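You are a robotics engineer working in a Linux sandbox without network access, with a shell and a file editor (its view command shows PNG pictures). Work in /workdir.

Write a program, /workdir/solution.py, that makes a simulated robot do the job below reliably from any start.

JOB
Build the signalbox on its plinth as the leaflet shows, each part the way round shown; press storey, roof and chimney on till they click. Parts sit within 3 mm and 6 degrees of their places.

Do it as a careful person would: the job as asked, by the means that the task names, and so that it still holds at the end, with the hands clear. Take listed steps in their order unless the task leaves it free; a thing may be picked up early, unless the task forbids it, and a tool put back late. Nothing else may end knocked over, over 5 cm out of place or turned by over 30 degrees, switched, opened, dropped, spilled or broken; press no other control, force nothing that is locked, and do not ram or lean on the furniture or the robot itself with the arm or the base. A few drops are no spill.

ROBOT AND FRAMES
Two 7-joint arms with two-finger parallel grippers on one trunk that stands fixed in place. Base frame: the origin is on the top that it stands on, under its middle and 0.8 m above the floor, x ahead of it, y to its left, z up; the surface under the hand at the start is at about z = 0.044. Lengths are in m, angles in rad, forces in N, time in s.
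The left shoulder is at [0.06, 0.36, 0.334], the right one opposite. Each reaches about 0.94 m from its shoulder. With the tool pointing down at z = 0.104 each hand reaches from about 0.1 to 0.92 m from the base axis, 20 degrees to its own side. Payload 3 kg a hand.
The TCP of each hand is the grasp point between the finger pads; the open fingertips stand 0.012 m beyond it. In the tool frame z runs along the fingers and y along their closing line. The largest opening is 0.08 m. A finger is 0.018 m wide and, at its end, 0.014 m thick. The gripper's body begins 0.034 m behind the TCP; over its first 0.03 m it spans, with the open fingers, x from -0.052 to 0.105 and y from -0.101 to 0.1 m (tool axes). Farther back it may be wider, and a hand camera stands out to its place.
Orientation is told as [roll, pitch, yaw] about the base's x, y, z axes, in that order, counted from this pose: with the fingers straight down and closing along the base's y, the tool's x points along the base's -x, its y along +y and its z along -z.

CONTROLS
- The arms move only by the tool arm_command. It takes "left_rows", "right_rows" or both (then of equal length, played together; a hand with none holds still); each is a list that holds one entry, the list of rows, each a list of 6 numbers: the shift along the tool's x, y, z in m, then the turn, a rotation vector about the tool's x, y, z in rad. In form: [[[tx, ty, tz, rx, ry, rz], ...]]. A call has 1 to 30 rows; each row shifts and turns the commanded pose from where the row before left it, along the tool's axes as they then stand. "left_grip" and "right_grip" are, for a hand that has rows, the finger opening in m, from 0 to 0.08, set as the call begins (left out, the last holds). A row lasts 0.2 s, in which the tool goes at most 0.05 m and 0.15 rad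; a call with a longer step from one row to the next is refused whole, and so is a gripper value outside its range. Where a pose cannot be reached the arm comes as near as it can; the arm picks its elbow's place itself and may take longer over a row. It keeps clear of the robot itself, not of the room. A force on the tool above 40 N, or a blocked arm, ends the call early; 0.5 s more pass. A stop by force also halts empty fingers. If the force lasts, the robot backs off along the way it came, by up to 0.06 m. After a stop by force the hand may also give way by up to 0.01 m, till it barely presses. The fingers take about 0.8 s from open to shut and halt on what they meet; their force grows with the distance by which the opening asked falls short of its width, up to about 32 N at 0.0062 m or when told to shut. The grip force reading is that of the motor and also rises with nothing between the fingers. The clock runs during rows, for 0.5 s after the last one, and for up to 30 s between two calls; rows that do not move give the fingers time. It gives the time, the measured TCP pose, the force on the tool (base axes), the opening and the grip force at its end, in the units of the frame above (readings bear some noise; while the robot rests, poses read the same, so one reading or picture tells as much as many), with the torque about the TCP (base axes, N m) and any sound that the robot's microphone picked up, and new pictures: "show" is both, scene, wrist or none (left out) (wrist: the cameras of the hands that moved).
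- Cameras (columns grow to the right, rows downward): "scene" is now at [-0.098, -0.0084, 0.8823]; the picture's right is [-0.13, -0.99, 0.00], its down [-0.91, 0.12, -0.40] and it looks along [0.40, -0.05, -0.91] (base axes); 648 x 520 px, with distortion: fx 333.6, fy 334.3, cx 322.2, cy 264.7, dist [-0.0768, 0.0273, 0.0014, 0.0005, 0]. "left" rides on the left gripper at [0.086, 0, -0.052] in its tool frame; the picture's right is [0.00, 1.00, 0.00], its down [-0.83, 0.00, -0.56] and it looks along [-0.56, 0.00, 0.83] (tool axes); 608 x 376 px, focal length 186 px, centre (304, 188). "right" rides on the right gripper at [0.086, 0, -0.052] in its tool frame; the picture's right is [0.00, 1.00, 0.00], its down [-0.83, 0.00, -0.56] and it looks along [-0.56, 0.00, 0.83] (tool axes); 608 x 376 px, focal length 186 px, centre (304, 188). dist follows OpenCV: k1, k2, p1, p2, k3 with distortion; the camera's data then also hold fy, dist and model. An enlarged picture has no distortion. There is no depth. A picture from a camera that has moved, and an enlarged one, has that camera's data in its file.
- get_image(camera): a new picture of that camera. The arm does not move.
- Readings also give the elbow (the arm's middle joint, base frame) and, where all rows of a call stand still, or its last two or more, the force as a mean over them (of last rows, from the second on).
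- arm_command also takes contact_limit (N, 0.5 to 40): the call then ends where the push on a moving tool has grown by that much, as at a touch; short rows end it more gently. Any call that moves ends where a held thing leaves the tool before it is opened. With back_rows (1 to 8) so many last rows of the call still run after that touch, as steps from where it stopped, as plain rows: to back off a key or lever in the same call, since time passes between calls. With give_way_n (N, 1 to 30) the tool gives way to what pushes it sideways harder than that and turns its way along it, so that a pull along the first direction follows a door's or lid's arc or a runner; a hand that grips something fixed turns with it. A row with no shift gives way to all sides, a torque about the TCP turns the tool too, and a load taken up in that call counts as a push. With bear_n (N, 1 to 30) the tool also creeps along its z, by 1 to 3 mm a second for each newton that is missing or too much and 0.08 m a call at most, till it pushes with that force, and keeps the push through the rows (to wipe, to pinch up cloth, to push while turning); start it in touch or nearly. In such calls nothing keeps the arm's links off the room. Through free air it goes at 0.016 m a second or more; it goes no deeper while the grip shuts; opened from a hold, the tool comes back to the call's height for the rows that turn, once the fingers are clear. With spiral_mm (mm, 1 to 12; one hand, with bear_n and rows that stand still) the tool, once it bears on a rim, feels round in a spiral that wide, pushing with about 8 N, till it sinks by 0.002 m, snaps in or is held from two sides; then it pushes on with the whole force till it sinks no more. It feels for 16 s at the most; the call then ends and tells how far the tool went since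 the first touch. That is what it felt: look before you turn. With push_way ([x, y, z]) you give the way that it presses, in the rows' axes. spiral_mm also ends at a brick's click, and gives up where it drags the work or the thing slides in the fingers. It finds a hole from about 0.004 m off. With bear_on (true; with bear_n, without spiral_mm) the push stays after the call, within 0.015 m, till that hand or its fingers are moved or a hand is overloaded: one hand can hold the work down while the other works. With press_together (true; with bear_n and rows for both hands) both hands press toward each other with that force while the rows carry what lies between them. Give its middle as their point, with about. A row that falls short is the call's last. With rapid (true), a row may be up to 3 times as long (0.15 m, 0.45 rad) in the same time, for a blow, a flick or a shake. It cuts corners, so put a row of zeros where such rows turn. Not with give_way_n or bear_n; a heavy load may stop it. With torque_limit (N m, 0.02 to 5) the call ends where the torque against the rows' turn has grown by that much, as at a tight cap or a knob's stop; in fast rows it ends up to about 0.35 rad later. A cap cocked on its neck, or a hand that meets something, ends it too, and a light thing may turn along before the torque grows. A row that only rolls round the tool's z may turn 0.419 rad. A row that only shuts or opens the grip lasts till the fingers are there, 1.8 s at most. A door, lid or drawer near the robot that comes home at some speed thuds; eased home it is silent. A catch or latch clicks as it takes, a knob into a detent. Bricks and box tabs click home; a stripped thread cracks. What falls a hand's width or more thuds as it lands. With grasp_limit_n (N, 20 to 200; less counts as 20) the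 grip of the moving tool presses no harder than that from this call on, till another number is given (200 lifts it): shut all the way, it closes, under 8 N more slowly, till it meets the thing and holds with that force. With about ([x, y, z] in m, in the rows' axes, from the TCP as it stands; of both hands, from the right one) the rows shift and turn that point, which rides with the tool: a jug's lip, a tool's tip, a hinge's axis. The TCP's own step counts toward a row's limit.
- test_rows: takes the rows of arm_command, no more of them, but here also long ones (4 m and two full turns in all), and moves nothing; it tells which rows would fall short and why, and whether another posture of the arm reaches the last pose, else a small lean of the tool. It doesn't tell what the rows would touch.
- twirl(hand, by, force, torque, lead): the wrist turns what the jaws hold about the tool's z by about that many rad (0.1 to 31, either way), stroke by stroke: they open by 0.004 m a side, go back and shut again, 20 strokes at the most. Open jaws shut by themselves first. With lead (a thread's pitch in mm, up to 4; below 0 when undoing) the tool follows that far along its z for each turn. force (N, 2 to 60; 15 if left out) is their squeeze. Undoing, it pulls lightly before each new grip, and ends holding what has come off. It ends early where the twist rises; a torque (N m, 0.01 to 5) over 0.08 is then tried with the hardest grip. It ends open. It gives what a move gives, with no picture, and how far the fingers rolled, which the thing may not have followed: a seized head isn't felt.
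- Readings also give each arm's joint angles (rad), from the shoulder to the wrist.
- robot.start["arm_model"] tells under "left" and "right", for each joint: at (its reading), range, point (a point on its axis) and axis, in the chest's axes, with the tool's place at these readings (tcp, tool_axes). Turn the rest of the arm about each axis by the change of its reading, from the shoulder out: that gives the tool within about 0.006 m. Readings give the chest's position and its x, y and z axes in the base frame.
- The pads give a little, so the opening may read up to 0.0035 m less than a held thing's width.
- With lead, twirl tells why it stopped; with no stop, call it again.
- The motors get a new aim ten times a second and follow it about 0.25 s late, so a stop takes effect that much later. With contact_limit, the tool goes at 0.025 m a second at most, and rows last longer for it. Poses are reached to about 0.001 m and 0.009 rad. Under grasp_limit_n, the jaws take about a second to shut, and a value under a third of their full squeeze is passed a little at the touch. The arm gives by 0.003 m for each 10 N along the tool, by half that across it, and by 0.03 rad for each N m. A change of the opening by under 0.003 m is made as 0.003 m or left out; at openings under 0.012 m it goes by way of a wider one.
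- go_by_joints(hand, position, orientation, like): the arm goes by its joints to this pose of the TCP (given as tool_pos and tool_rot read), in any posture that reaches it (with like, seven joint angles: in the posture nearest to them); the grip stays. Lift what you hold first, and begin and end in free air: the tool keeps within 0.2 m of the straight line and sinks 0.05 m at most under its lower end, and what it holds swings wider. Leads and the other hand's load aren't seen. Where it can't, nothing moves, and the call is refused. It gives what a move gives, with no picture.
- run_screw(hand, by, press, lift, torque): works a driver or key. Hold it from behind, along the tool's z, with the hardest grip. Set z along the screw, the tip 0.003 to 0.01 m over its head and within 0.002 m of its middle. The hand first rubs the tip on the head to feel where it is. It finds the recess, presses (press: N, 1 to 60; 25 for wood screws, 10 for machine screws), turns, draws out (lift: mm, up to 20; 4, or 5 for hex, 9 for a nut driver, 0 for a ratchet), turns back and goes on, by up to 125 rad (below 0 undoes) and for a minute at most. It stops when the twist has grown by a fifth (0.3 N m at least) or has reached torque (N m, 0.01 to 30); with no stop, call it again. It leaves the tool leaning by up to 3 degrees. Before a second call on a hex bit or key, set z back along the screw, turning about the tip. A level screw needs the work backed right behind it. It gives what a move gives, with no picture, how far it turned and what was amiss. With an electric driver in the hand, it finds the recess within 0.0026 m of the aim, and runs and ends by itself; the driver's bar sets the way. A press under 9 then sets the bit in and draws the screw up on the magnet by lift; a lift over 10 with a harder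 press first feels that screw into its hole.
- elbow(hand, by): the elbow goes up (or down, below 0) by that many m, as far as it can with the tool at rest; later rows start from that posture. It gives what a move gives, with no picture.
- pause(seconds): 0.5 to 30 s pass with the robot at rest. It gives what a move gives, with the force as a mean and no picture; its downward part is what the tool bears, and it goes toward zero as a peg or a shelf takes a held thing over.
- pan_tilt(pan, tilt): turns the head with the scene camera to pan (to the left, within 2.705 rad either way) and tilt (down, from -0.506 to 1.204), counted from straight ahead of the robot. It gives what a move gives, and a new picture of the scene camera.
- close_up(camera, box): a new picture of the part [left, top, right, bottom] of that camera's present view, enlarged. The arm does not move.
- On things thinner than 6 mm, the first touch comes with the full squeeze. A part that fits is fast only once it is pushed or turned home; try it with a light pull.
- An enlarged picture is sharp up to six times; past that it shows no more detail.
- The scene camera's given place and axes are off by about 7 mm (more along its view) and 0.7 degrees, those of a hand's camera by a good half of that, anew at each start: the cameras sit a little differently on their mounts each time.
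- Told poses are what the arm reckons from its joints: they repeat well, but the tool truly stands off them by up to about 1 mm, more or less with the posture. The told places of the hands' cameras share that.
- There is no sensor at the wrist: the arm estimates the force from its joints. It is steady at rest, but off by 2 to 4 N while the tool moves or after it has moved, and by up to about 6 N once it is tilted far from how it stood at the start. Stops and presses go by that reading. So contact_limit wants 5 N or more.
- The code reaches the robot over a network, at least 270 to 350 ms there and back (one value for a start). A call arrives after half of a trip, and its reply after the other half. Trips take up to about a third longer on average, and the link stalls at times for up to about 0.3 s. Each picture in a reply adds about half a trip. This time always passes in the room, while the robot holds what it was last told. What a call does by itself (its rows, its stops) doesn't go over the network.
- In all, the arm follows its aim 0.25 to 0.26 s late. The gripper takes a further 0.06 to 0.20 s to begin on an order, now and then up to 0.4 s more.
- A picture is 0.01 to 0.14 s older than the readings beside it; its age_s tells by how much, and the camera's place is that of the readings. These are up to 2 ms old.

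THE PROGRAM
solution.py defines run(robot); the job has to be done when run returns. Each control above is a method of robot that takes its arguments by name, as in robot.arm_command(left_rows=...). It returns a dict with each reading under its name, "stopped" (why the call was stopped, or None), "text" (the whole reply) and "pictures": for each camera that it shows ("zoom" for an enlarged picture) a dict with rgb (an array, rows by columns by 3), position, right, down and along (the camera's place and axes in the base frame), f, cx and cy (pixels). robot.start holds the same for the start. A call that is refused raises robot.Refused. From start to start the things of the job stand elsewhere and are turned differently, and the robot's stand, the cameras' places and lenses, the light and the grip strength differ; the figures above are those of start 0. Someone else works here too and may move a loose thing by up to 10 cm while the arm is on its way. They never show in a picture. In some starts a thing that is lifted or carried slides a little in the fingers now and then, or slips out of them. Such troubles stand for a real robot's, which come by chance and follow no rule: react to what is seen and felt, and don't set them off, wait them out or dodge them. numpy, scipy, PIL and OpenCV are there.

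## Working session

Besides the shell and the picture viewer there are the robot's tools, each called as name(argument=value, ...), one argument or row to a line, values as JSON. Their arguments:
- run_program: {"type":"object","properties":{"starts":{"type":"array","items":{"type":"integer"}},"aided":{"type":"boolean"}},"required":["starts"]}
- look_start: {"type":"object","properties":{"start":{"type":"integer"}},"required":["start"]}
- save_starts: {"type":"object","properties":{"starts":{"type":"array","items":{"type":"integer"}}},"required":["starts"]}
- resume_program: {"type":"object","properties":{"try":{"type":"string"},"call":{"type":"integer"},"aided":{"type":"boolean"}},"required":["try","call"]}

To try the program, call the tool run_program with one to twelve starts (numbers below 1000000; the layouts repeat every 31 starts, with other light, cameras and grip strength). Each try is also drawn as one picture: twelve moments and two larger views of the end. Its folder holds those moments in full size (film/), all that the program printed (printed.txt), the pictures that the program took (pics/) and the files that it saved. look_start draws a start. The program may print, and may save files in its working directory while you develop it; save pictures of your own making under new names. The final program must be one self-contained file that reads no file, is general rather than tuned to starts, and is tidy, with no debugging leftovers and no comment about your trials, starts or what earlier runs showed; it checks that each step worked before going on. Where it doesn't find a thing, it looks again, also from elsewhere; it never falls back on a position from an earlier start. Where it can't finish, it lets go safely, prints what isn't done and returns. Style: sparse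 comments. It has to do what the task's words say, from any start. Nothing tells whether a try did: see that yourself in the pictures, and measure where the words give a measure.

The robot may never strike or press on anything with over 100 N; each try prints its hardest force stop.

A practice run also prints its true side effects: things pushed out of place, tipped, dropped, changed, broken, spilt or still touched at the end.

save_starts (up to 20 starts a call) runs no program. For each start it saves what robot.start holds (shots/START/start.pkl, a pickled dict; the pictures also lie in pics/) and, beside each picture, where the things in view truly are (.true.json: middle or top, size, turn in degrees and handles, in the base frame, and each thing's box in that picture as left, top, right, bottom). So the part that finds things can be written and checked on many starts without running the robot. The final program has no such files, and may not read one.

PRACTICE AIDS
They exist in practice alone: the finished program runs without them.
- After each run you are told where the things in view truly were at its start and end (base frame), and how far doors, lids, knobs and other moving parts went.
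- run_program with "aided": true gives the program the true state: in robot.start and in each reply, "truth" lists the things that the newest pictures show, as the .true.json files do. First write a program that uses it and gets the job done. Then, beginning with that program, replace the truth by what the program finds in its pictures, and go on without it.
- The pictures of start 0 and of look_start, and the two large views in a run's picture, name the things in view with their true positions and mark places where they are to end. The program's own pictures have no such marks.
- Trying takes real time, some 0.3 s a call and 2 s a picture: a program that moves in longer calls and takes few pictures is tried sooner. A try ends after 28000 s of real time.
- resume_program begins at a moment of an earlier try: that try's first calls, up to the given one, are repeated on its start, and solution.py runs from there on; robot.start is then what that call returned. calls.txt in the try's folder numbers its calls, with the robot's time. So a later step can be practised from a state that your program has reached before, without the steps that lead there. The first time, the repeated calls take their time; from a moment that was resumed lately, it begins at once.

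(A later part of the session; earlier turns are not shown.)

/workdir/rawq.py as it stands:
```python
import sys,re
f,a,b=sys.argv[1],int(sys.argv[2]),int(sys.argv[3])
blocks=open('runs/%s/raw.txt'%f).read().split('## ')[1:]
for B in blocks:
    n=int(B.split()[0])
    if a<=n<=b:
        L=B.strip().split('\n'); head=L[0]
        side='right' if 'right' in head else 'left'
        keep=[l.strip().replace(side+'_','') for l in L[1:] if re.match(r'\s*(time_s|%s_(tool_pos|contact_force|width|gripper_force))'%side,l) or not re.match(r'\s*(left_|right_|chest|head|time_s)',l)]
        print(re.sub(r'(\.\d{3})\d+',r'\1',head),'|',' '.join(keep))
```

```bash
cd /workdir; cat build_final.py; wc -l src/*.py
```

```text
import glob,re,ast,collections
s=''.join(open(f).read() for f in sorted(glob.glob('/workdir/src/[a-i]_*.py')))
s=re.sub(r'\n    def note\(self, \*words\):\n        pass\n','',s)
s=re.sub(r'(?m)^ *self\.note\(.*\n','',s)
assert 'note' not in s
t=ast.parse(s)
open('/workdir/final.py','w').write(s)
print(len(s.split('\n')),'lines; longest',max(map(len,s.split('\n'))))
loads=collections.Counter();stores=collections.Counter()
for n in ast.walk(t):
    if isinstance(n,ast.Name): (loads if isinstance(n.ctx,ast.Load) else stores)[n.id]+=1
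    if isinstance(n,ast.Attribute): (loads if isinstance(n.ctx,ast.Load) else stores)[n.attr]+=1
    if isinstance(n,(ast.FunctionDef,ast.ClassDef)): stores[n.name]+=1
print('never read:',[k for k in stores if not loads[k]])
for f in ast.walk(t):
    if isinstance(f,ast.FunctionDef):
        L={n.id for n in ast.walk(f) if isinstance(n,ast.Name) and isinstance(n.ctx,ast.Load)}
        S={n.id for n in ast.walk(f) if isinstance(n,ast.Name) and isinstance(n.ctx,ast.Store)}|{a.arg for a in f.args.args}
        if S-L-{'_','self'}: print(f.name,S-L-{'_','self'})
   202 src/a_geom.py
   200 src/b_arm.py
   359 src/c_vision.py
   339 src/d_motion.py
   270 src/e_parts.py
   340 src/f_bench.py
   133 src/g_grasp.py
   282 src/h_plan.py
   425 src/i_build.py
  2550 total
```

```bash
cd /workdir && sed -n 140,162p runs/036_start325/notes.txt | cut -c1-220; echo ------; sed -n 268,290p runs/036_start339/notes.txt | cut -c1-220; echo -----; grep -n -i "heater" runs/036_start320/notes.txt | cut -c1-200 | head -30
```

```text
[317 699s p82]   at [ 0.25  0.01  0.62 -0.14 -0.24 -0.06] [-0.3 -2.8  6.4]
[320 703s p83] steady right 0.92 604 [ 0.94  0.85  0.15  0.04 -0.11  0.01]
[321 703s p84] steady left 0.87 589 [ 0.88  0.03  0.33 -0.11 -0.03 -0.06]
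[321 703s p84] misfit 0.88 429 [0.05 0.26 0.25] [0.86 0.86 0.86 0.53]
[321 703s p84] ===== lever frame
[332 755s p86] examine lever frame 0.65 [0.87 0.85] [0.21 0.22]
[332 755s p86] found lever frame [ 188.7 -180.5    5.5] [ 90.3  -0.1 -63.5] [0.83 0.75]
[333 755s p87] review stairs 0.82
[333 755s p87] review roof 0.82
[333 755s p87] grasp left 0.01 way 0 merit 0.3 onward 0.1 meeting [ 0.  10.7 12.3] [180. -75.  90.]
[342 792s p88] before grasp 0.89 271 [-0.86 -0.04  0.38  0.24 -0.08  0.07]
[344 797s p88] gripped 55.0 56.0 [ 0.3 -0.4  0.9]
[346 800s p88] deliver meeting 0.07 [  72.1 -145.   259.4] [29.7  0.  61.3]
[362 829s p88] TROUBLE the right arm strays from its way
[363 829s p89] gauge 0.89 195 [ 1.16 -0.3   0.84  0.13 -2.35  0.14] [0.7  0.6  0.4  0.59]
[363 829s p89] deliver meeting 0.03 [  65.5 -155.   265.3] [48.9 31.8 85.3]
[370 841s p91] gauge 0.91 694 [ 0.92  0.92 -0.24 -0.04 -0.47 -0.01] [0.88 0.83 0.83 0.83]
[372 850s p91] gripped 10.9 12.0 [0.5 0.4 1.5]
[376 855s p92] gauge 0.9 405 [ 0.42  0.62 -1.39 -0.23 -0.26  0.01] [0.8  0.43 0.44 0.44]
[376 855s p92] deliver seat 0.5 [ 6.  -9.  64.8] [  0.   0. 180.]
[383 868s p93] steady right 0.93 424 [ 1.02  0.64  0.19  0.03 -0.03  0.08]
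[383 868s p93] gauge 0.9 400 [-0.61 -0.38 -0.29 -0.27  0.15 -0.03] [0.83 0.5  0.53 0.54]
[385 872s p94] steady right 0.9 331 [ 1.06  0.67  0.07 -0.    0.02  0.07]
------
[717 1392s p156] stop ft hand): it sank and bears again, or is held from two sides ['the left tool went since the first touch: [-0.0008, 0.0004, -0.0082]', 'heard: snap']
[717 1392s p156]   at [-0.85  0.01 -0.01  0.2  -0.46  0.25] [-0.3 -1.1  3.7]
[720 1395s p157] steady left 0.73 225 [ 1.02  0.33  1.94  0.18 -0.05 -0.18]
[721 1395s p158] steady right 0.92 427 [ 1.96  0.98  0.11  0.23 -0.11 -0.1 ]
[721 1395s p158] misfit 0.83 232 [0.93 0.32 0.51] [0.79 0.79 0.8  0.49 0.31 0.28]
[721 1395s p158] ===== stairs
[737 1422s p160] examine stairs 0.78 [0.96 0.83] [0.3  0.37]
[737 1422s p160] found stairs [ 190.2 -270.2    8.9] [-16.7   0.2  84.8] [0.9  0.53]
[737 1422s p160] grasp left 0.12 way 0 merit 0.46 onward 0.88 seat [  0.  -34.1  13.4] [  0. -30.  90.]
[753 1451s p161] before grasp 0.93 502 [-0.51  1.02  0.16  0.12 -0.61  0.18]
[755 1455s p161] gripped 21.5 22.0 [1.1 0.2 0.6]
[757 1458s p161] deliver seat 0.27 [ 73.6 -32.7   3.8] [-6.7  0.   0. ]
[775 1491s p161] TROUBLE the left arm strays from its way
[776 1491s p162] gauge 0.99 506 [ 3.89 -0.05  1.26 -0.01  6.32 -0.12] [0.47 0.89 0.89 0.8 ]
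[776 1491s p162] deliver seat 0.07 [ 73.6 -32.7   3.8] [-6.7  0.   0. ]
[797 1531s p163] steady left 0.9 538 [ 0.34 -0.78  0.62  0.09 -0.13 -0.19]
[798 1531s p164] steady right 1.0 5 [ 0.27  0.58  0.66  0.02  0.01 -0.01]
[798 1531s p164] gauge 0.93 938 [-0.83 -1.18 -0.08 -0.12 -0.34  0.14] [0.8  0.6  0.6  0.68]
[800 1534s p165] steady left 0.92 520 [ 0.56 -0.96  0.56  0.1  -0.22 -0.2 ]
[801 1534s p166] steady right 1.0 7 [ 0.64  0.57  0.62  0.02  0.01 -0.05]
[801 1534s p166] gauge 0.92 904 [ 0.1   1.27 -0.07  0.09  0.11 -0.07] [0.82 0.76 0.59 0.56]
[803 1539s p166]   at [ 0.25 -0.07  0.1   0.01 -0.26  0.05] [ 0.9 -1.5  4. ]
[804 1541s p166]   at [ 0.15 -0.27 -0.    0.01 -0.49  0.17] [ 0.7 -0.8  8.5]
-----
12:[63 120s p21] survey heater [ 207.4 -259.5   15. ] [  0.3   1.4 -49.9]
107:[271 554s p69] ===== heater
108:[280 572s p71] examine heater 0.78 [0.82 0.91] [0.32 0.38]
109:[280 572s p71] found heater [ 207.3 -264.5   14. ] [ -8.4  -3.6 -32. ] [0.26 0.07]
```

```bash
cd /workdir && cat src/d_motion.py
```

```text
# ---------------------------------------------------------------- motion

PARKED = np.array([0, -0.75, 0, 1.6, 0, 2.0, 0])
WAYS_OUT = unit(np.array([(0, 0, 1), (-1, 0, 1), (-1, 0, 0.2), (-0.5, 1, 1), (-0.5, -1, 1), (1, 0, 1.5),
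                          (0, 1, 0.3), (0, -1, 0.3)]))
DETOURS = standing_at(np.kron([[0.04], [0.09], [0.16], [0.24]], WAYS_OUT[:6]))


class Trouble(Exception):
    pass


class NoWay(Trouble):
    pass


class Declined(Trouble):
    pass


class Shifted(Trouble):
    pass


class Arm:
    def __init__(self, rig, name):
        self.rig, self.name = rig, name
        start = rig.robot.start
        self.kin = Kinematics(start['arm_model'][name], np.array(start['chest position']))
        self.read(start)
        self.aim = self.tool.copy()
        self.opening = self.width
        self.holds, self.hold, self.held_width, self.span, self.is_sure = None, None, 0.0, 0.0, True
        self.mount_error, self.white = np.eye(4), np.ones(3, np.float32)
        self.other, self.trail = None, []

    def read(self, reply):
        if self.name + '_tool_pos' in reply:
            turn = Rotation.from_euler('xyz', reply[self.name + '_tool_rot']).as_rotvec()
            self.tool = pose(reply[self.name + '_tool_pos'], turn) @ DOWN
            self.q = np.array(reply[self.name + '_joint angles'])
            self.width = reply[self.name + '_width']
            self.force = np.array(reply[self.name + '_contact_force'])

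    def check_hold(self):
        part = self.holds
        if part is None:
            return
        part.pose = self.tool @ self.hold
        if self.width < 0.0006:
            self.holds, self.aim = None, self.tool.copy()
            part.dropped = self.rig.shaken = True
            part.forget()
            raise Trouble('the %s slipped out of the fingers' % part.name)
        if abs(self.width - self.held_width) > 0.003:
            self.held_width, self.aim = self.width, self.tool.copy()
            self.is_sure &= abs(self.width - self.span) < 0.003
            raise Shifted('the %s shifted in the fingers' % part.name)

    def link_margins(self, q, scene, alone=False):
        """Room that the links have beyond a safety distance: to the scene, to the other arm and to the robot's rest."""
        kin, rival = self.kin, self.other.kin
        balls, size = kin.balls(q), kin.ball_size
        links = slice(4, kin.arm_balls)
        free = point_distance(balls[:, links], scene).min(2) - size[links] - 0.008
        shy = size + np.where(np.arange(len(size)) < kin.arm_balls, 0.03, 0.012)
        theirs = np.linalg.norm(balls[:, 2:, None] - rival.balls(PARKED if alone else self.other.q), axis=3) - shy
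        own = np.linalg.norm(balls[:, 11:, None] - balls[:, None, :4], axis=3) - size[:4]
        feet = point_distance(balls[:, 11:], PEDESTAL_AXES) - 0.092
        rest = np.minimum(own.min(2) - 0.018, feet.min(2)) - size[11:]
        return np.c_[free.min(1), (theirs.min(2) - shy[2:]).min(1), rest.min(1)]

    def surroundings(self, scene):
        return np.vstack([scene, carried(self.other.tool, self.other.load())])

    def load(self):
        if self.holds is None:
            return NOTHING
        if self.is_sure:
            return carried(self.hold, self.holds.body)
        size = self.holds.shape.radius / MM
        return np.array([solid((-size, size), (-0.5 * size, 0.5 * size), (0, 12 + 1.5 * size))])

    def outline(self):
        return np.vstack([hand_boxes(self.width), self.load()])

    def eye(self):
        return self.tool @ CAMERA @ self.mount_error

    def bulk(self):
        """Boxes for the hand and the links as they stand."""
        balls, size = self.kin.balls(self.q)[0, :self.kin.arm_balls], self.kin.ball_size[:self.kin.arm_balls]
        links = np.c_[balls, np.tile(np.eye(3).ravel(), (len(balls), 1)), np.outer(size, [0.8] * 3)]
        return np.vstack([carried(self.tool, hand_boxes(self.width)), links])

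    def margins(self, q, scene):
        q, scene = np.atleast_2d(q), self.surroundings(scene)
        return np.c_[separation(carried(self.kin.forward(q), self.outline()), scene), self.link_margins(q, scene)]

    def ease(self, q, scene, alone):
        """How good each posture is, up to 1; below 0 it won't do."""
        least, ample = (0, 0.03) if alone else (0.012, 0.06)
        room = (self.link_margins(q, self.surroundings(scene), alone) - (0, least, 0)) / (0.03, ample, 0.03)
        value = np.minimum(room.min(1), (self.kin.slack(q) - 0.08) / 0.25)
        return np.minimum(value, 1) / (1 + 0.15 * q[:, 2] ** 2 + 0.04 * q[:, 4] ** 4)

    def nearness(self, q):
        return 1 / (1 + 0.2 * np.abs(q - self.q) @ (1, 1, 1, 1, 1, 1, 0.4))

    @contextlib.contextmanager
    def imagined(self, q):
        """Plan as if the arm stood in that posture."""
        real = self.q, self.tool
        self.q, self.tool = q, self.kin.forward(q)[0]
        try:
            yield
        finally:
            self.q, self.tool = real

    def reach(self, goals, scene, alone=False):
        """The best posture for each tool pose, and its ease."""
        best, ease = np.zeros((len(goals), 7)), np.full(len(goals), -1.0)
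        which, q = self.kin.postures(np.asarray(goals)) if len(goals) else ([], [])
        if len(q):
            value = self.ease(q, scene, alone)
            order = np.argsort(value * self.nearness(q) ** (not alone))
            best[which[order]], ease[which[order]] = q[order], value[order]
        return best, ease

    def reach_around(self, goal, ends, scene):
        """Postures at the ends, from which straight moves pass through the goal; None if there are none."""
        q = self.kin.postures(goal[None], 90)[1]
        if not len(q):
            return None
        value, found = self.ease(q, scene, True), []
        for end in ends:
            there, arrives = self.kin.follow(np.repeat(end[None], len(q), axis=0), q, 8)
            value = np.minimum(value, np.where(arrives, self.ease(there, scene, True) + 0.05, -1))
            found.append(there)
        best = np.argmax(np.minimum(value, 0.6) * self.nearness(q))
        return [there[best] for there in found] if value[best] > 0 else None

    def mileage(self, path):
        steps = np.vstack([np.linspace(a, b, 6) for a, b in zip(path, path[1:])])
        return np.linalg.norm(np.diff(self.kin.forward(steps)[:, :3, 3], axis=0), axis=1).sum() + 0.015 * len(path)

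    def route(self, start, goal, scene, berth=(0.015, 0.015, 0.025, 0)):
        """Joint waypoints to goal: straight, else by places near the ends or passed before, else by a search."""
        ends = np.array([start, goal])
        tight = self.margins(ends, scene) - 0.001

        def free(a, b):
            steps = np.linspace(a, b, 2 + int(np.abs(b - a).max() / 0.025))
            away = np.linalg.norm(steps[:, None] - ends, axis=2)[..., None]
            need = np.minimum((tight + np.where(tight > 0, 0.01, 0.1) * away).min(1), berth)
            return all((self.margins(steps[k::4], scene) > need[k::4]).all() for k in (3, 1, 0, 2) if k < len(steps))

        if free(start, goal):
            return [start, goal]
        trees = []
        for end in ends:
            vias = self.kin.follow(DETOURS @ self.kin.forward(end), end, 8)[0]
            trees.append([[end]] + [[end, via] for via in vias if free(end, via)])
        back = [start]
        for via in self.trail[::-1]:
            if free(back[-1], via):
                back = back + [via]
                trees[0].append(back)
        pairs = sorted(itertools.product(*trees), key=lambda pair: self.mileage(pair[0] + pair[1][::-1]))
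        for mine, theirs in pairs[:250]:
            if free(mine[-1], theirs[-1]):
                return mine + theirs[::-1]
        paths = [path for path in (self.explore(trees, free) for _ in range(3)) if path]
        if not paths and berth[2]:
            return self.route(start, goal, scene, (0.008, 0.004, 0, 0))
        if not paths:
            raise NoWay('no free way for the %s arm' % self.name)
        return min((self.shorten(path, free) for path in paths), key=self.mileage)

    def shorten(self, path, free):
        for _ in range(3):
            path = [q for a, b in zip(path, path[1:]) for q in (a, (a + b) / 2)] + path[-1:]
            kept = [0]
            while kept[-1] < len(path) - 1:
                i = kept[-1]
                kept.append(next(j for j in range(len(path) - 1, i, -1) if j == i + 1 or free(path[i], path[j])))
            path = [path[i] for i in kept][::-1]
        return path[::-1]

    def explore(self, trees, free):
        """Grow a random tree of paths from each end till the two meet."""
        def grow(tree, aim, strides):
            path = tree[np.linalg.norm(np.array([path[-1] for path in tree]) - aim, axis=1).argmin()]
            for _ in range(strides):
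                left = np.linalg.norm(aim - path[-1])
                new = aim if left < 0.4 else path[-1] + (aim - path[-1]) * 0.4 / left
                if not free(path[-1], new):
                    break
                path = path + [new]
                tree.append(path)
                if left < 0.4:
                    break
            return path

        random, trees = self.rig.random, [list(tree) for tree in trees]
        ends = np.array([tree[0][0] for tree in trees])
        low = np.maximum(ends.min(0) - 0.8, self.kin.low + 0.1)
        high = np.minimum(ends.max(0) + 0.8, self.kin.high - 0.1)
        for k in range(800):
            near = np.clip(random.normal(ends[0] + random.random() * (ends[1] - ends[0]), 0.35), low, high)
            mine = grow(trees[k % 2], near if k % 4 < 2 or k < 40 else random.uniform(low, high), 3)
            theirs = grow(trees[1 - k % 2], mine[-1], 20)
            if np.array_equal(mine[-1], theirs[-1]):
                return (mine + theirs[-2::-1])[::-1 if k % 2 else 1]
        return None

    def way_out(self, q, scene):
        """The posture to which a straight move takes the hand from close among things into the open."""
        tool, lengths = self.kin.forward(q)[0], np.arange(29) * 0.005
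        ways = np.vstack([WAYS_OUT, -tool[:3, 2], unit(UP - tool[:3, 2])])
        tracks = standing_at((ways[:, None] * lengths[:, None]).reshape(-1, 3)) @ tool
        room = separation(carried(tracks, self.outline()), self.surroundings(scene), 0.012).reshape(len(ways), -1)
        gain = (room + 3 * np.minimum.accumulate(room, axis=1) - 4 * room[0, 0] - 0.03 * lengths).ravel()
        if gain.max() < 0.003:
            return q
        there, arrives = self.kin.follow(tracks, q, 8)
        links = self.link_margins(np.vstack([q, there]), self.surroundings(scene))
        gain *= arrives & (links[1:] > np.minimum(links[0], 0.005) - 0.002).all(1)
        return there[gain.argmax()] if gain.max() > 0 else q

    def travel(self, goal, scene):
        """Go to a posture: by the joints through the open, slowly and straight where things are close."""
        end = self.way_out(goal, scene)
        for _ in range(6):
            start = self.way_out(self.q, scene)
            path = self.route(start, end, scene)
            self.trail = self.trail[-6:] + path
            if start is not self.q:
                self.creep(self.kin.forward(start)[0])
            if all(self.swing(a, b) for a, b in zip(path, path[1:])) or self.is_at(self.kin.forward(end)[0], 0.004):
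                break
        else:
            raise NoWay('the %s arm strays from its way' % self.name)
        if end is not goal:
            self.creep(self.kin.forward(goal)[0])

    def creep(self, goal):
        stopped = self.move(goal, step=0.005, contact_limit=12)
        if stopped or not self.is_at(goal, 0.008):
            raise Trouble('the %s hand met something' % self.name)

    def swing(self, a, b):
        """Go along a straight line of the joints: in short stretches where the robot might choose another way,
        and by rows where it might choose another posture. Tells whether the arm has kept to the line."""
        tools, length = self.kin.forward(np.linspace(a, b, 11)), np.abs(b - a).max()
        track = tools[:, :3, 3]
        bulge = np.linalg.norm(track - np.linspace(track[0], track[-1], 11), axis=1).max()
        sag = min(track[0, 2], track[-1, 2]) - track[:, 2].min()
        awkward = (self.holds or self.width < 0.002 or b[1] < -0.8 or self.kin.slack(b) < 0.15
                   or self.link_margins(b, ROBOT_BOXES)[0, 1:].min() < 0.012)
        leans_back = b[1] < (-0.6 if track[-1, 2] > 0.45 else -1.3) and not np.allclose(b, PARKED)
        if bulge > 0.12 or sag > 0.03 or awkward and length > 0.45 or leans_back or not self.go_by_joints(tools[-1], b):
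            if length > 0.3:
                return self.swing(a, (a + b) / 2) and self.swing((a + b) / 2, b)
            if self.move(*tools[2::2], step=0.03) or not self.is_at(tools[-1], 0.01):
                raise NoWay('the %s arm did not get through' % self.name)
        return np.abs(self.kin.balls(self.q) - self.kin.balls(b))[0, 2:].max() < 0.05

    def go_by_joints(self, goal, q):
        angles = Rotation.from_matrix((goal @ DOWN)[:3, :3]).as_euler('xyz')
        try:
            stopped = self.rig.call('go_by_joints', hand=self.name, position=goal[:3, 3].tolist(),
                                    orientation=angles.tolist(), like=q.tolist())['stopped']
        except Declined:
            return False
        self.aim = self.tool.copy() if stopped else goal
        if stopped:
            raise NoWay(stopped)
        return True

    def is_at(self, goal, tolerance):
        distance, angle = gap(goal, self.tool)
        return distance < tolerance and angle < 10 * tolerance

    def rows(self, goals, step):
        rows, at = [], self.aim
        for goal in goals:
            distance, angle = gap(at, goal)
            n = max(1, int(np.ceil(max(distance / step, angle / min(0.12, 8 * step)) - 1e-6)))
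            track = [blend(at, goal, k / n) for k in range(n + 1)]
            rows += [np.r_[D[:3, 3], turn_of(D)].tolist() for D in (inv(a) @ b for a, b in zip(track, track[1:]))]
            at = goal
        return rows

    def move(self, *goals, step=0.02, grip=None, **options):
        """Move in straight lines through the tool poses; tells why it stopped, if it did."""
        rows = self.rows(goals, step)
        if grip is not None:
            self.opening = options[self.name + '_grip'] = float(np.clip(grip, 0, 0.08))
        for k in range(0, len(rows), 30):
            reply = self.rig.call('arm_command', **{self.name + '_rows': [rows[k:k + 30]]}, **options)
            if reply['stopped']:
                self.aim = self.tool.copy()
                return reply['stopped']
        self.aim = goals[-1].copy() if self.is_at(goals[-1], 0.006) else self.tool.copy()
        return None

    def bear(self, force, way, rows=6, **options):
        """Push along the way with that force."""
        self.move(*[self.aim] * rows, bear_n=force, push_way=(unit(way) @ self.aim[:3, :3]).tolist(), **options)
        self.aim = self.tool.copy()

    def grip(self, opening, **options):
        return self.move(self.aim, grip=opening, **options)


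class Rig:
    def __init__(self, robot):
        self.robot = robot
        self.random = np.random.default_rng(0)
        self.left, self.right = Arm(self, 'left'), Arm(self, 'right')
        self.left.other, self.right.other = self.right, self.left
        self.arms, self.clock, self.clicks, self.shaken = [self.left, self.right], 0.0, 0, False

    def call(self, control, **arguments):
        try:
            reply = getattr(self.robot, control)(**arguments)
        except self.robot.Refused as refusal:
            raise Declined(str(refusal)) from None
        self.clock = reply.get('time_s', self.clock)
        sounds = [line for line in reply['text'].splitlines() if line.startswith('heard')]
        self.clicks += any('snap' in sound or 'click' in sound for sound in sounds)
        for arm in self.arms:
            arm.read(reply)
        for arm in self.arms:
            arm.check_hold()
        return reply
```

```bash
cd /workdir && python3 rawq.py 036_start325 346 366 | cut -c1-230; echo; python3 rawq.py 036_start339 757 780 | cut -c1-230; sed -n 107,135p runs/036_start320/notes.txt | cut -c1-200
```

```text
346 arm_command {'left_rows': 2}  | time_s: 799.7 tool_pos: [0.1768, -0.186, 0.0512] contact_force: [-0.5, -1.0, -1.7] width: 0.055 gripper_force: 33.3 left joints allow a turn about the tool's z of: [2.967, -4.189]
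347 go_by_joints {'hand': 'left', 'position': [0.198, -0.186, 0.084]}  | time_s: 802.0 tool_pos: [0.1989, -0.1867, 0.0845] contact_force: [-0.3, -0.9, -1.6] width: 0.055 gripper_force: 32.6
348 go_by_joints {'hand': 'left', 'position': [0.253, -0.092, 0.102]}  | time_s: 803.5 tool_pos: [0.254, -0.0922, 0.103] contact_force: [-0.4, -0.9, -1.3] width: 0.055 gripper_force: 33.1
349 go_by_joints {'hand': 'left', 'position': [0.270, -0.026, 0.145]}  | time_s: 805.2 tool_pos: [0.2703, -0.0261, 0.1452] contact_force: [-0.6, -1.1, -0.2] width: 0.055 gripper_force: 32.3
350 go_by_joints {'hand': 'left', 'position': [0.272, 0.001, 0.209]}  | time_s: 806.7 tool_pos: [0.2718, 0.0007, 0.2093] contact_force: [-1.3, -0.9, -1.9] width: 0.055 gripper_force: 32.7
351 go_by_joints {'hand': 'left', 'position': [0.286, 0.011, 0.299]}  | time_s: 808.3 tool_pos: [0.2864, 0.0112, 0.2996] contact_force: [-0.2, -3.0, -1.7] width: 0.055 gripper_force: 32.5
352 arm_command {'right_rows': 1, 'right_grip': 0.022}  | time_s: 810.0 tool_pos: [0.2825, -0.36, 0.7644] contact_force: [0.7, 0.1, -2.2] width: 0.0221 gripper_force: 0.1 right joints allow a turn about the tool's z of: [3.665, -5
353 arm_command {'right_rows': 5}  | time_s: 811.9 tool_pos: [0.2918, -0.2902, 0.7348] contact_force: [-0.1, -1.1, -0.8] width: 0.0221 gripper_force: 0.0 right joints allow a turn about the tool's z of: [3.84, -4.887]
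354 arm_command {'right_rows': 5}  | time_s: 813.8 tool_pos: [0.2906, -0.2235, 0.6991] contact_force: [-0.1, -0.5, 0.5] width: 0.0221 gripper_force: 0.0 right joints allow a turn about the tool's z of: [4.014, -4.538]
355 arm_command {'right_rows': 5}  | time_s: 815.8 tool_pos: [0.2767, -0.1767, 0.6707] contact_force: [0.8, -1.1, -3.0] width: 0.0221 gripper_force: 0.0 right joints allow a turn about the tool's z of: [4.189, -4.363]
356 arm_command {'right_rows': 5}  | time_s: 817.6 tool_pos: [0.2623, -0.1366, 0.6384] contact_force: [0.8, 0.1, 0.5] width: 0.0221 gripper_force: 0.1 right joints allow a turn about the tool's z of: [3.665, -4.189]
357 arm_command {'right_rows': 5}  | time_s: 819.6 tool_pos: [0.2454, -0.1105, 0.6149] contact_force: [1.9, 0.3, 0.0] width: 0.0221 gripper_force: 0.0 right joints allow a turn about the tool's z of: [3.665, -4.014]
358 arm_command {'right_rows': 5}  | time_s: 821.5 tool_pos: [0.2332, -0.0885, 0.5884] contact_force: [1.7, -1.1, 0.7] width: 0.0221 gripper_force: 0.0 right joints allow a turn about the tool's z of: [3.84, -3.84]
359 arm_command {'right_rows': 5}  | time_s: 823.4 tool_pos: [0.2215, -0.0762, 0.5689] contact_force: [2.3, 0.2, 1.8] width: 0.0221 gripper_force: 0.0 right joints allow a turn about the tool's z of: [4.014, -3.665]
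360 arm_command {'right_rows': 5}  | time_s: 825.2 tool_pos: [0.2131, -0.0646, 0.5487] contact_force: [1.8, -0.3, 1.2] width: 0.0221 gripper_force: 0.0 right joints allow a turn about the tool's z of: [4.014, -3.665]
361 arm_command {'right_rows': 5}  | time_s: 827.2 tool_pos: [0.2012, -0.0538, 0.5193] contact_force: [0.4, -0.6, 1.7] width: 0.0221 gripper_force: 0.0 right joints allow a turn about the tool's z of: [4.189, -3.491]
362 arm_command {'right_rows': 5}  | time_s: 829.1 tool_pos: [0.1957, -0.0506, 0.497] contact_force: [1.5, -1.6, 1.5] width: 0.0221 gripper_force: 0.1 right joints allow a turn about the tool's z of: [4.189, -3.316]
364 go_by_joints {'hand': 'right', 'position': [0.282, -0.360, 0.763]}  | time_s: 833.7 tool_pos: [0.2826, -0.3602, 0.7643] contact_force: [0.8, 0.9, -0.8] width: 0.0221 gripper_force: 0.1
365 go_by_joints {'hand': 'left', 'position': [0.283, 0.010, 0.303]}  | time_s: 835.6 tool_pos: [0.2833, 0.0107, 0.3029] contact_force: [0.3, -2.7, -2.0] width: 0.055 gripper_force: 32.5
366 go_by_joints {'hand': 'left', 'position': [0.283, 0.011, 0.304]}  | time_s: 837.2 tool_pos: [0.2835, 0.0117, 0.3042] contact_force: [-0.1, -2.5, -1.2] width: 0.055 gripper_force: 32.9

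757 arm_command {'left_rows': 1}  | time_s: 1457.5 tool_pos: [0.2187, -0.2711, 0.0524] contact_force: [0.5, -1.6, 0.0] width: 0.0215 gripper_force: 31.1 left joints allow a turn about the tool's z of: [0.349, -1.571]
758 go_by_joints {'hand': 'left', 'position': [0.225, -0.273, 0.060]}  | time_s: 1459.9 tool_pos: [0.2256, -0.2736, 0.0608] contact_force: [-0.1, -0.2, 0.4] width: 0.0215 gripper_force: 31.2
759 go_by_joints {'hand': 'left', 'position': [0.238, -0.214, 0.092]}  | time_s: 1461.2 tool_pos: [0.239, -0.2146, 0.0924] contact_force: [-0.1, -1.4, 0.2] width: 0.0215 gripper_force: 30.9
760 go_by_joints {'hand': 'left', 'position': [0.290, -0.189, 0.172]}  | time_s: 1462.8 tool_pos: [0.2908, -0.1886, 0.1725] contact_force: [-0.4, -2.2, 0.6] width: 0.0215 gripper_force: 31.2
761 go_by_joints {'hand': 'left', 'position': [0.314, -0.162, 0.294]}  | time_s: 1464.4 tool_pos: [0.3137, -0.1623, 0.2943] contact_force: [0.0, -2.5, 0.2] width: 0.0215 gripper_force: 30.7
762 go_by_joints {'hand': 'left', 'position': [0.433, -0.040, 0.414]}  | time_s: 1465.9 tool_pos: [0.4337, -0.0399, 0.4149] contact_force: [0.7, -2.3, -0.7] width: 0.0215 gripper_force: 31.3
763 go_by_joints {'hand': 'left', 'position': [0.465, 0.105, 0.551]}  | time_s: 1467.5 tool_pos: [0.4651, 0.1058, 0.552] contact_force: [1.4, -2.2, 0.5] width: 0.0215 gripper_force: 31.3
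764 go_by_joints {'hand': 'left', 'position': [0.409, 0.246, 0.676]}  | time_s: 1469.2 tool_pos: [0.4099, 0.2467, 0.6764] contact_force: [-0.8, -0.8, 0.2] width: 0.0215 gripper_force: 31.5
765 arm_command {'left_rows': 10}  | time_s: 1472.0 tool_pos: [0.2828, 0.3585, 0.7641] contact_force: [1.1, -1.9, 0.2] width: 0.0215 gripper_force: 31.3 left joints allow a turn about the tool's z of: [5.236, -3.665]
766 go_by_joints {'hand': 'left', 'position': [0.282, 0.360, 0.764]}  | time_s: 1473.1 tool_pos: [0.2826, 0.3603, 0.7636] contact_force: [1.2, -1.4, 0.1] width: 0.0215 gripper_force: 31.2
767 arm_command {'left_rows': 5}  | time_s: 1474.9 tool_pos: [0.2971, 0.3605, 0.7524] contact_force: [0.2, -1.7, 1.2] width: 0.0215 gripper_force: 31.1 left joints allow a turn about the tool's z of: [5.236, -3.665]
768 arm_command {'left_rows': 5}  | time_s: 1476.7 tool_pos: [0.3155, 0.3553, 0.7382] contact_force: [-0.3, -1.6, 0.8] width: 0.0215 gripper_force: 31.3 left joints allow a turn about the tool's z of: [5.061, -3.84]
769 arm_command {'left_rows': 5}  | time_s: 1478.8 tool_pos: [0.3215, 0.3525, 0.7308] contact_force: [0.9, -0.9, 1.1] width: 0.0215 gripper_force: 30.9 left joints allow a turn about the tool's z of: [5.061, -3.84]
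770 arm_command {'left_rows': 5}  | time_s: 1480.7 tool_pos: [0.3306, 0.3469, 0.7233] contact_force: [-0.2, -1.4, 1.6] width: 0.0215 gripper_force: 31.0 left joints allow a turn about the tool's z of: [5.061, -3.84]
771 arm_command {'left_rows': 5}  | time_s: 1482.8 tool_pos: [0.3326, 0.3446, 0.7203] contact_force: [-0.1, -1.6, 0.3] width: 0.0215 gripper_force: 30.6 left joints allow a turn about the tool's z of: [5.061, -3.84]
772 arm_command {'left_rows': 5}  | time_s: 1484.6 tool_pos: [0.3373, 0.3408, 0.7169] contact_force: [0.7, -2.0, 0.9] width: 0.0215 gripper_force: 31.0 left joints allow a turn about the tool's z of: [5.061, -3.84]
773 arm_command {'left_rows': 5}  | time_s: 1486.7 tool_pos: [0.3405, 0.3354, 0.7125] contact_force: [1.0, -1.2, 0.5] width: 0.0215 gripper_force: 30.8 left joints allow a turn about the tool's z of: [4.887, -3.84]
774 arm_command {'left_rows': 5}  | time_s: 1488.8 tool_pos: [0.3412, 0.3337, 0.7117] contact_force: [0.2, -0.6, 0.0] width: 0.0215 gripper_force: 30.9 left joints allow a turn about the tool's z of: [4.887, -3.84]
775 arm_command {'left_rows': 5}  | time_s: 1490.9 tool_pos: [0.3415, 0.3323, 0.711] contact_force: [0.5, -1.1, 0.5] width: 0.0215 gripper_force: 30.8 left joints allow a turn about the tool's z of: [4.887, -3.84]
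777 arm_command {'left_rows': 5}  | time_s: 1500.1 tool_pos: [0.3995, 0.3057, 0.644] contact_force: [0.5, -1.8, 0.6] width: 0.0215 gripper_force: 31.3 left joints allow a turn about the tool's z of: [5.061, -3.665]
778 go_by_joints {'hand': 'left', 'position': [0.437, 0.254, 0.565]}  | time_s: 1502.0 tool_pos: [0.437, 0.2548, 0.565] contact_force: [0.8, -0.2, 0.7] width: 0.0215 gripper_force: 31.2
779 go_by_joints {'hand': 'left', 'position': [0.448, 0.193, 0.481]}  | time_s: 1504.1 tool_pos: [0.4485, 0.1935, 0.4814] contact_force: [0.0, -0.6, 0.8] width: 0.0215 gripper_force: 31.1
780 go_by_joints {'hand': 'left', 'position': [0.433, 0.134, 0.397]}  | time_s: 1505.7 tool_pos: [0.4328, 0.136, 0.3977] contact_force: [-0.7, -1.1, 0.6] width: 0.0215 gripper_force: 30.7
[271 554s p69] ===== heater
[280 572s p71] examine heater 0.78 [0.82 0.91] [0.32 0.38]
[280 572s p71] found heater [ 207.3 -264.5   14. ] [ -8.4  -3.6 -32. ] [0.26 0.07]
[281 572s p72] review chimney 0.77
[281 572s p72] review lever frame 0.83
[281 572s p72] grasp left 0.56 way 0 merit 0.69 onward 0.86 seat [-0.9  0.  19.4] [ 0. -6.  0.]
[289 594s p73] before grasp 0.51 233 [-0.68  1.19  0.86  0.18  0.08  0.  ]
[291 599s p73] gripped 12.0 12.8 [ 1.6 -1.4  0.8]
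[293 602s p73] deliver seat 0.47 [-36.   11.   64.6] [  0.   0. -45.]
[301 616s p74] steady left 0.88 515 [ 0.37 -0.52  0.06 -0.01 -0.09 -0.06]
[302 616s p75] steady right 0.88 553 [ 0.56  0.18 -0.15  0.08 -0.01 -0.06]
[302 616s p75] gauge 0.88 190 [ 2.23  0.4  -1.05  0.02  7.25 -0.  ] [0.8  0.75 0.75 0.51]
[314 637s p76] steady left 0.85 511 [ 0.3  -0.58  0.04 -0.03 -0.08 -0.04]
[315 637s p77] steady right 0.89 728 [ 1.03  0.01  1.04  0.08 -0.11 -0.06]
[315 637s p77] gauge 0.86 279 [ 2.54  0.49 -1.44  0.02  6.65 -0.  ] [0.83 0.79 0.8  0.81]
[317 640s p78] steady left 0.87 430 [ 0.49 -0.2   0.11  0.04 -0.04 -0.06]
[318 640s p79] steady right 0.89 638 [ 1.07  0.04  1.    0.07 -0.07 -0.04]
[318 640s p79] gauge 0.9 232 [ 0.27 -0.21  0.    0.01 -0.28 -0.  ] [0.87 0.82 0.82 0.82]
[320 646s p79]   at [ 0.03 -0.25  0.36 -0.23 -0.13 -0.05] [ 0.2 -1.6 -0.9]
[321 648s p79]   at [ 0.43 -0.35  0.16 -0.23 -0.13 -0.05] [-1.7 -1.2  7.3]
[324 652s p80] steady left 0.89 528 [ 0.62 -0.73  0.06  0.03 -0.22 -0.06]
[325 652s p81] steady right 0.91 622 [ 1.16 -0.07  0.97  0.1  -0.08 -0.03]
[325 652s p81] misfit 0.92 424 [0.4  0.26 0.22] [0.91 0.91 0.9  0.55]
[325 652s p81] ===== lever frame
[332 668s p83] examine lever frame 0.78 [0.91 0.86] [0.27 0.41]
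[332 668s p83] found lever frame [ 249.6 -106.8   14.4] [ -0.    0.2 133.4] [0.94 0.9 ]
[333 668s p84] review roof 0.95
[333 668s p84] review chimney 0.71
[333 668s p84] grasp left 0.48 way 0 merit 0.53 onward 0.95 seat [-21.   0.  26.] [  0. -15.   0.]
```

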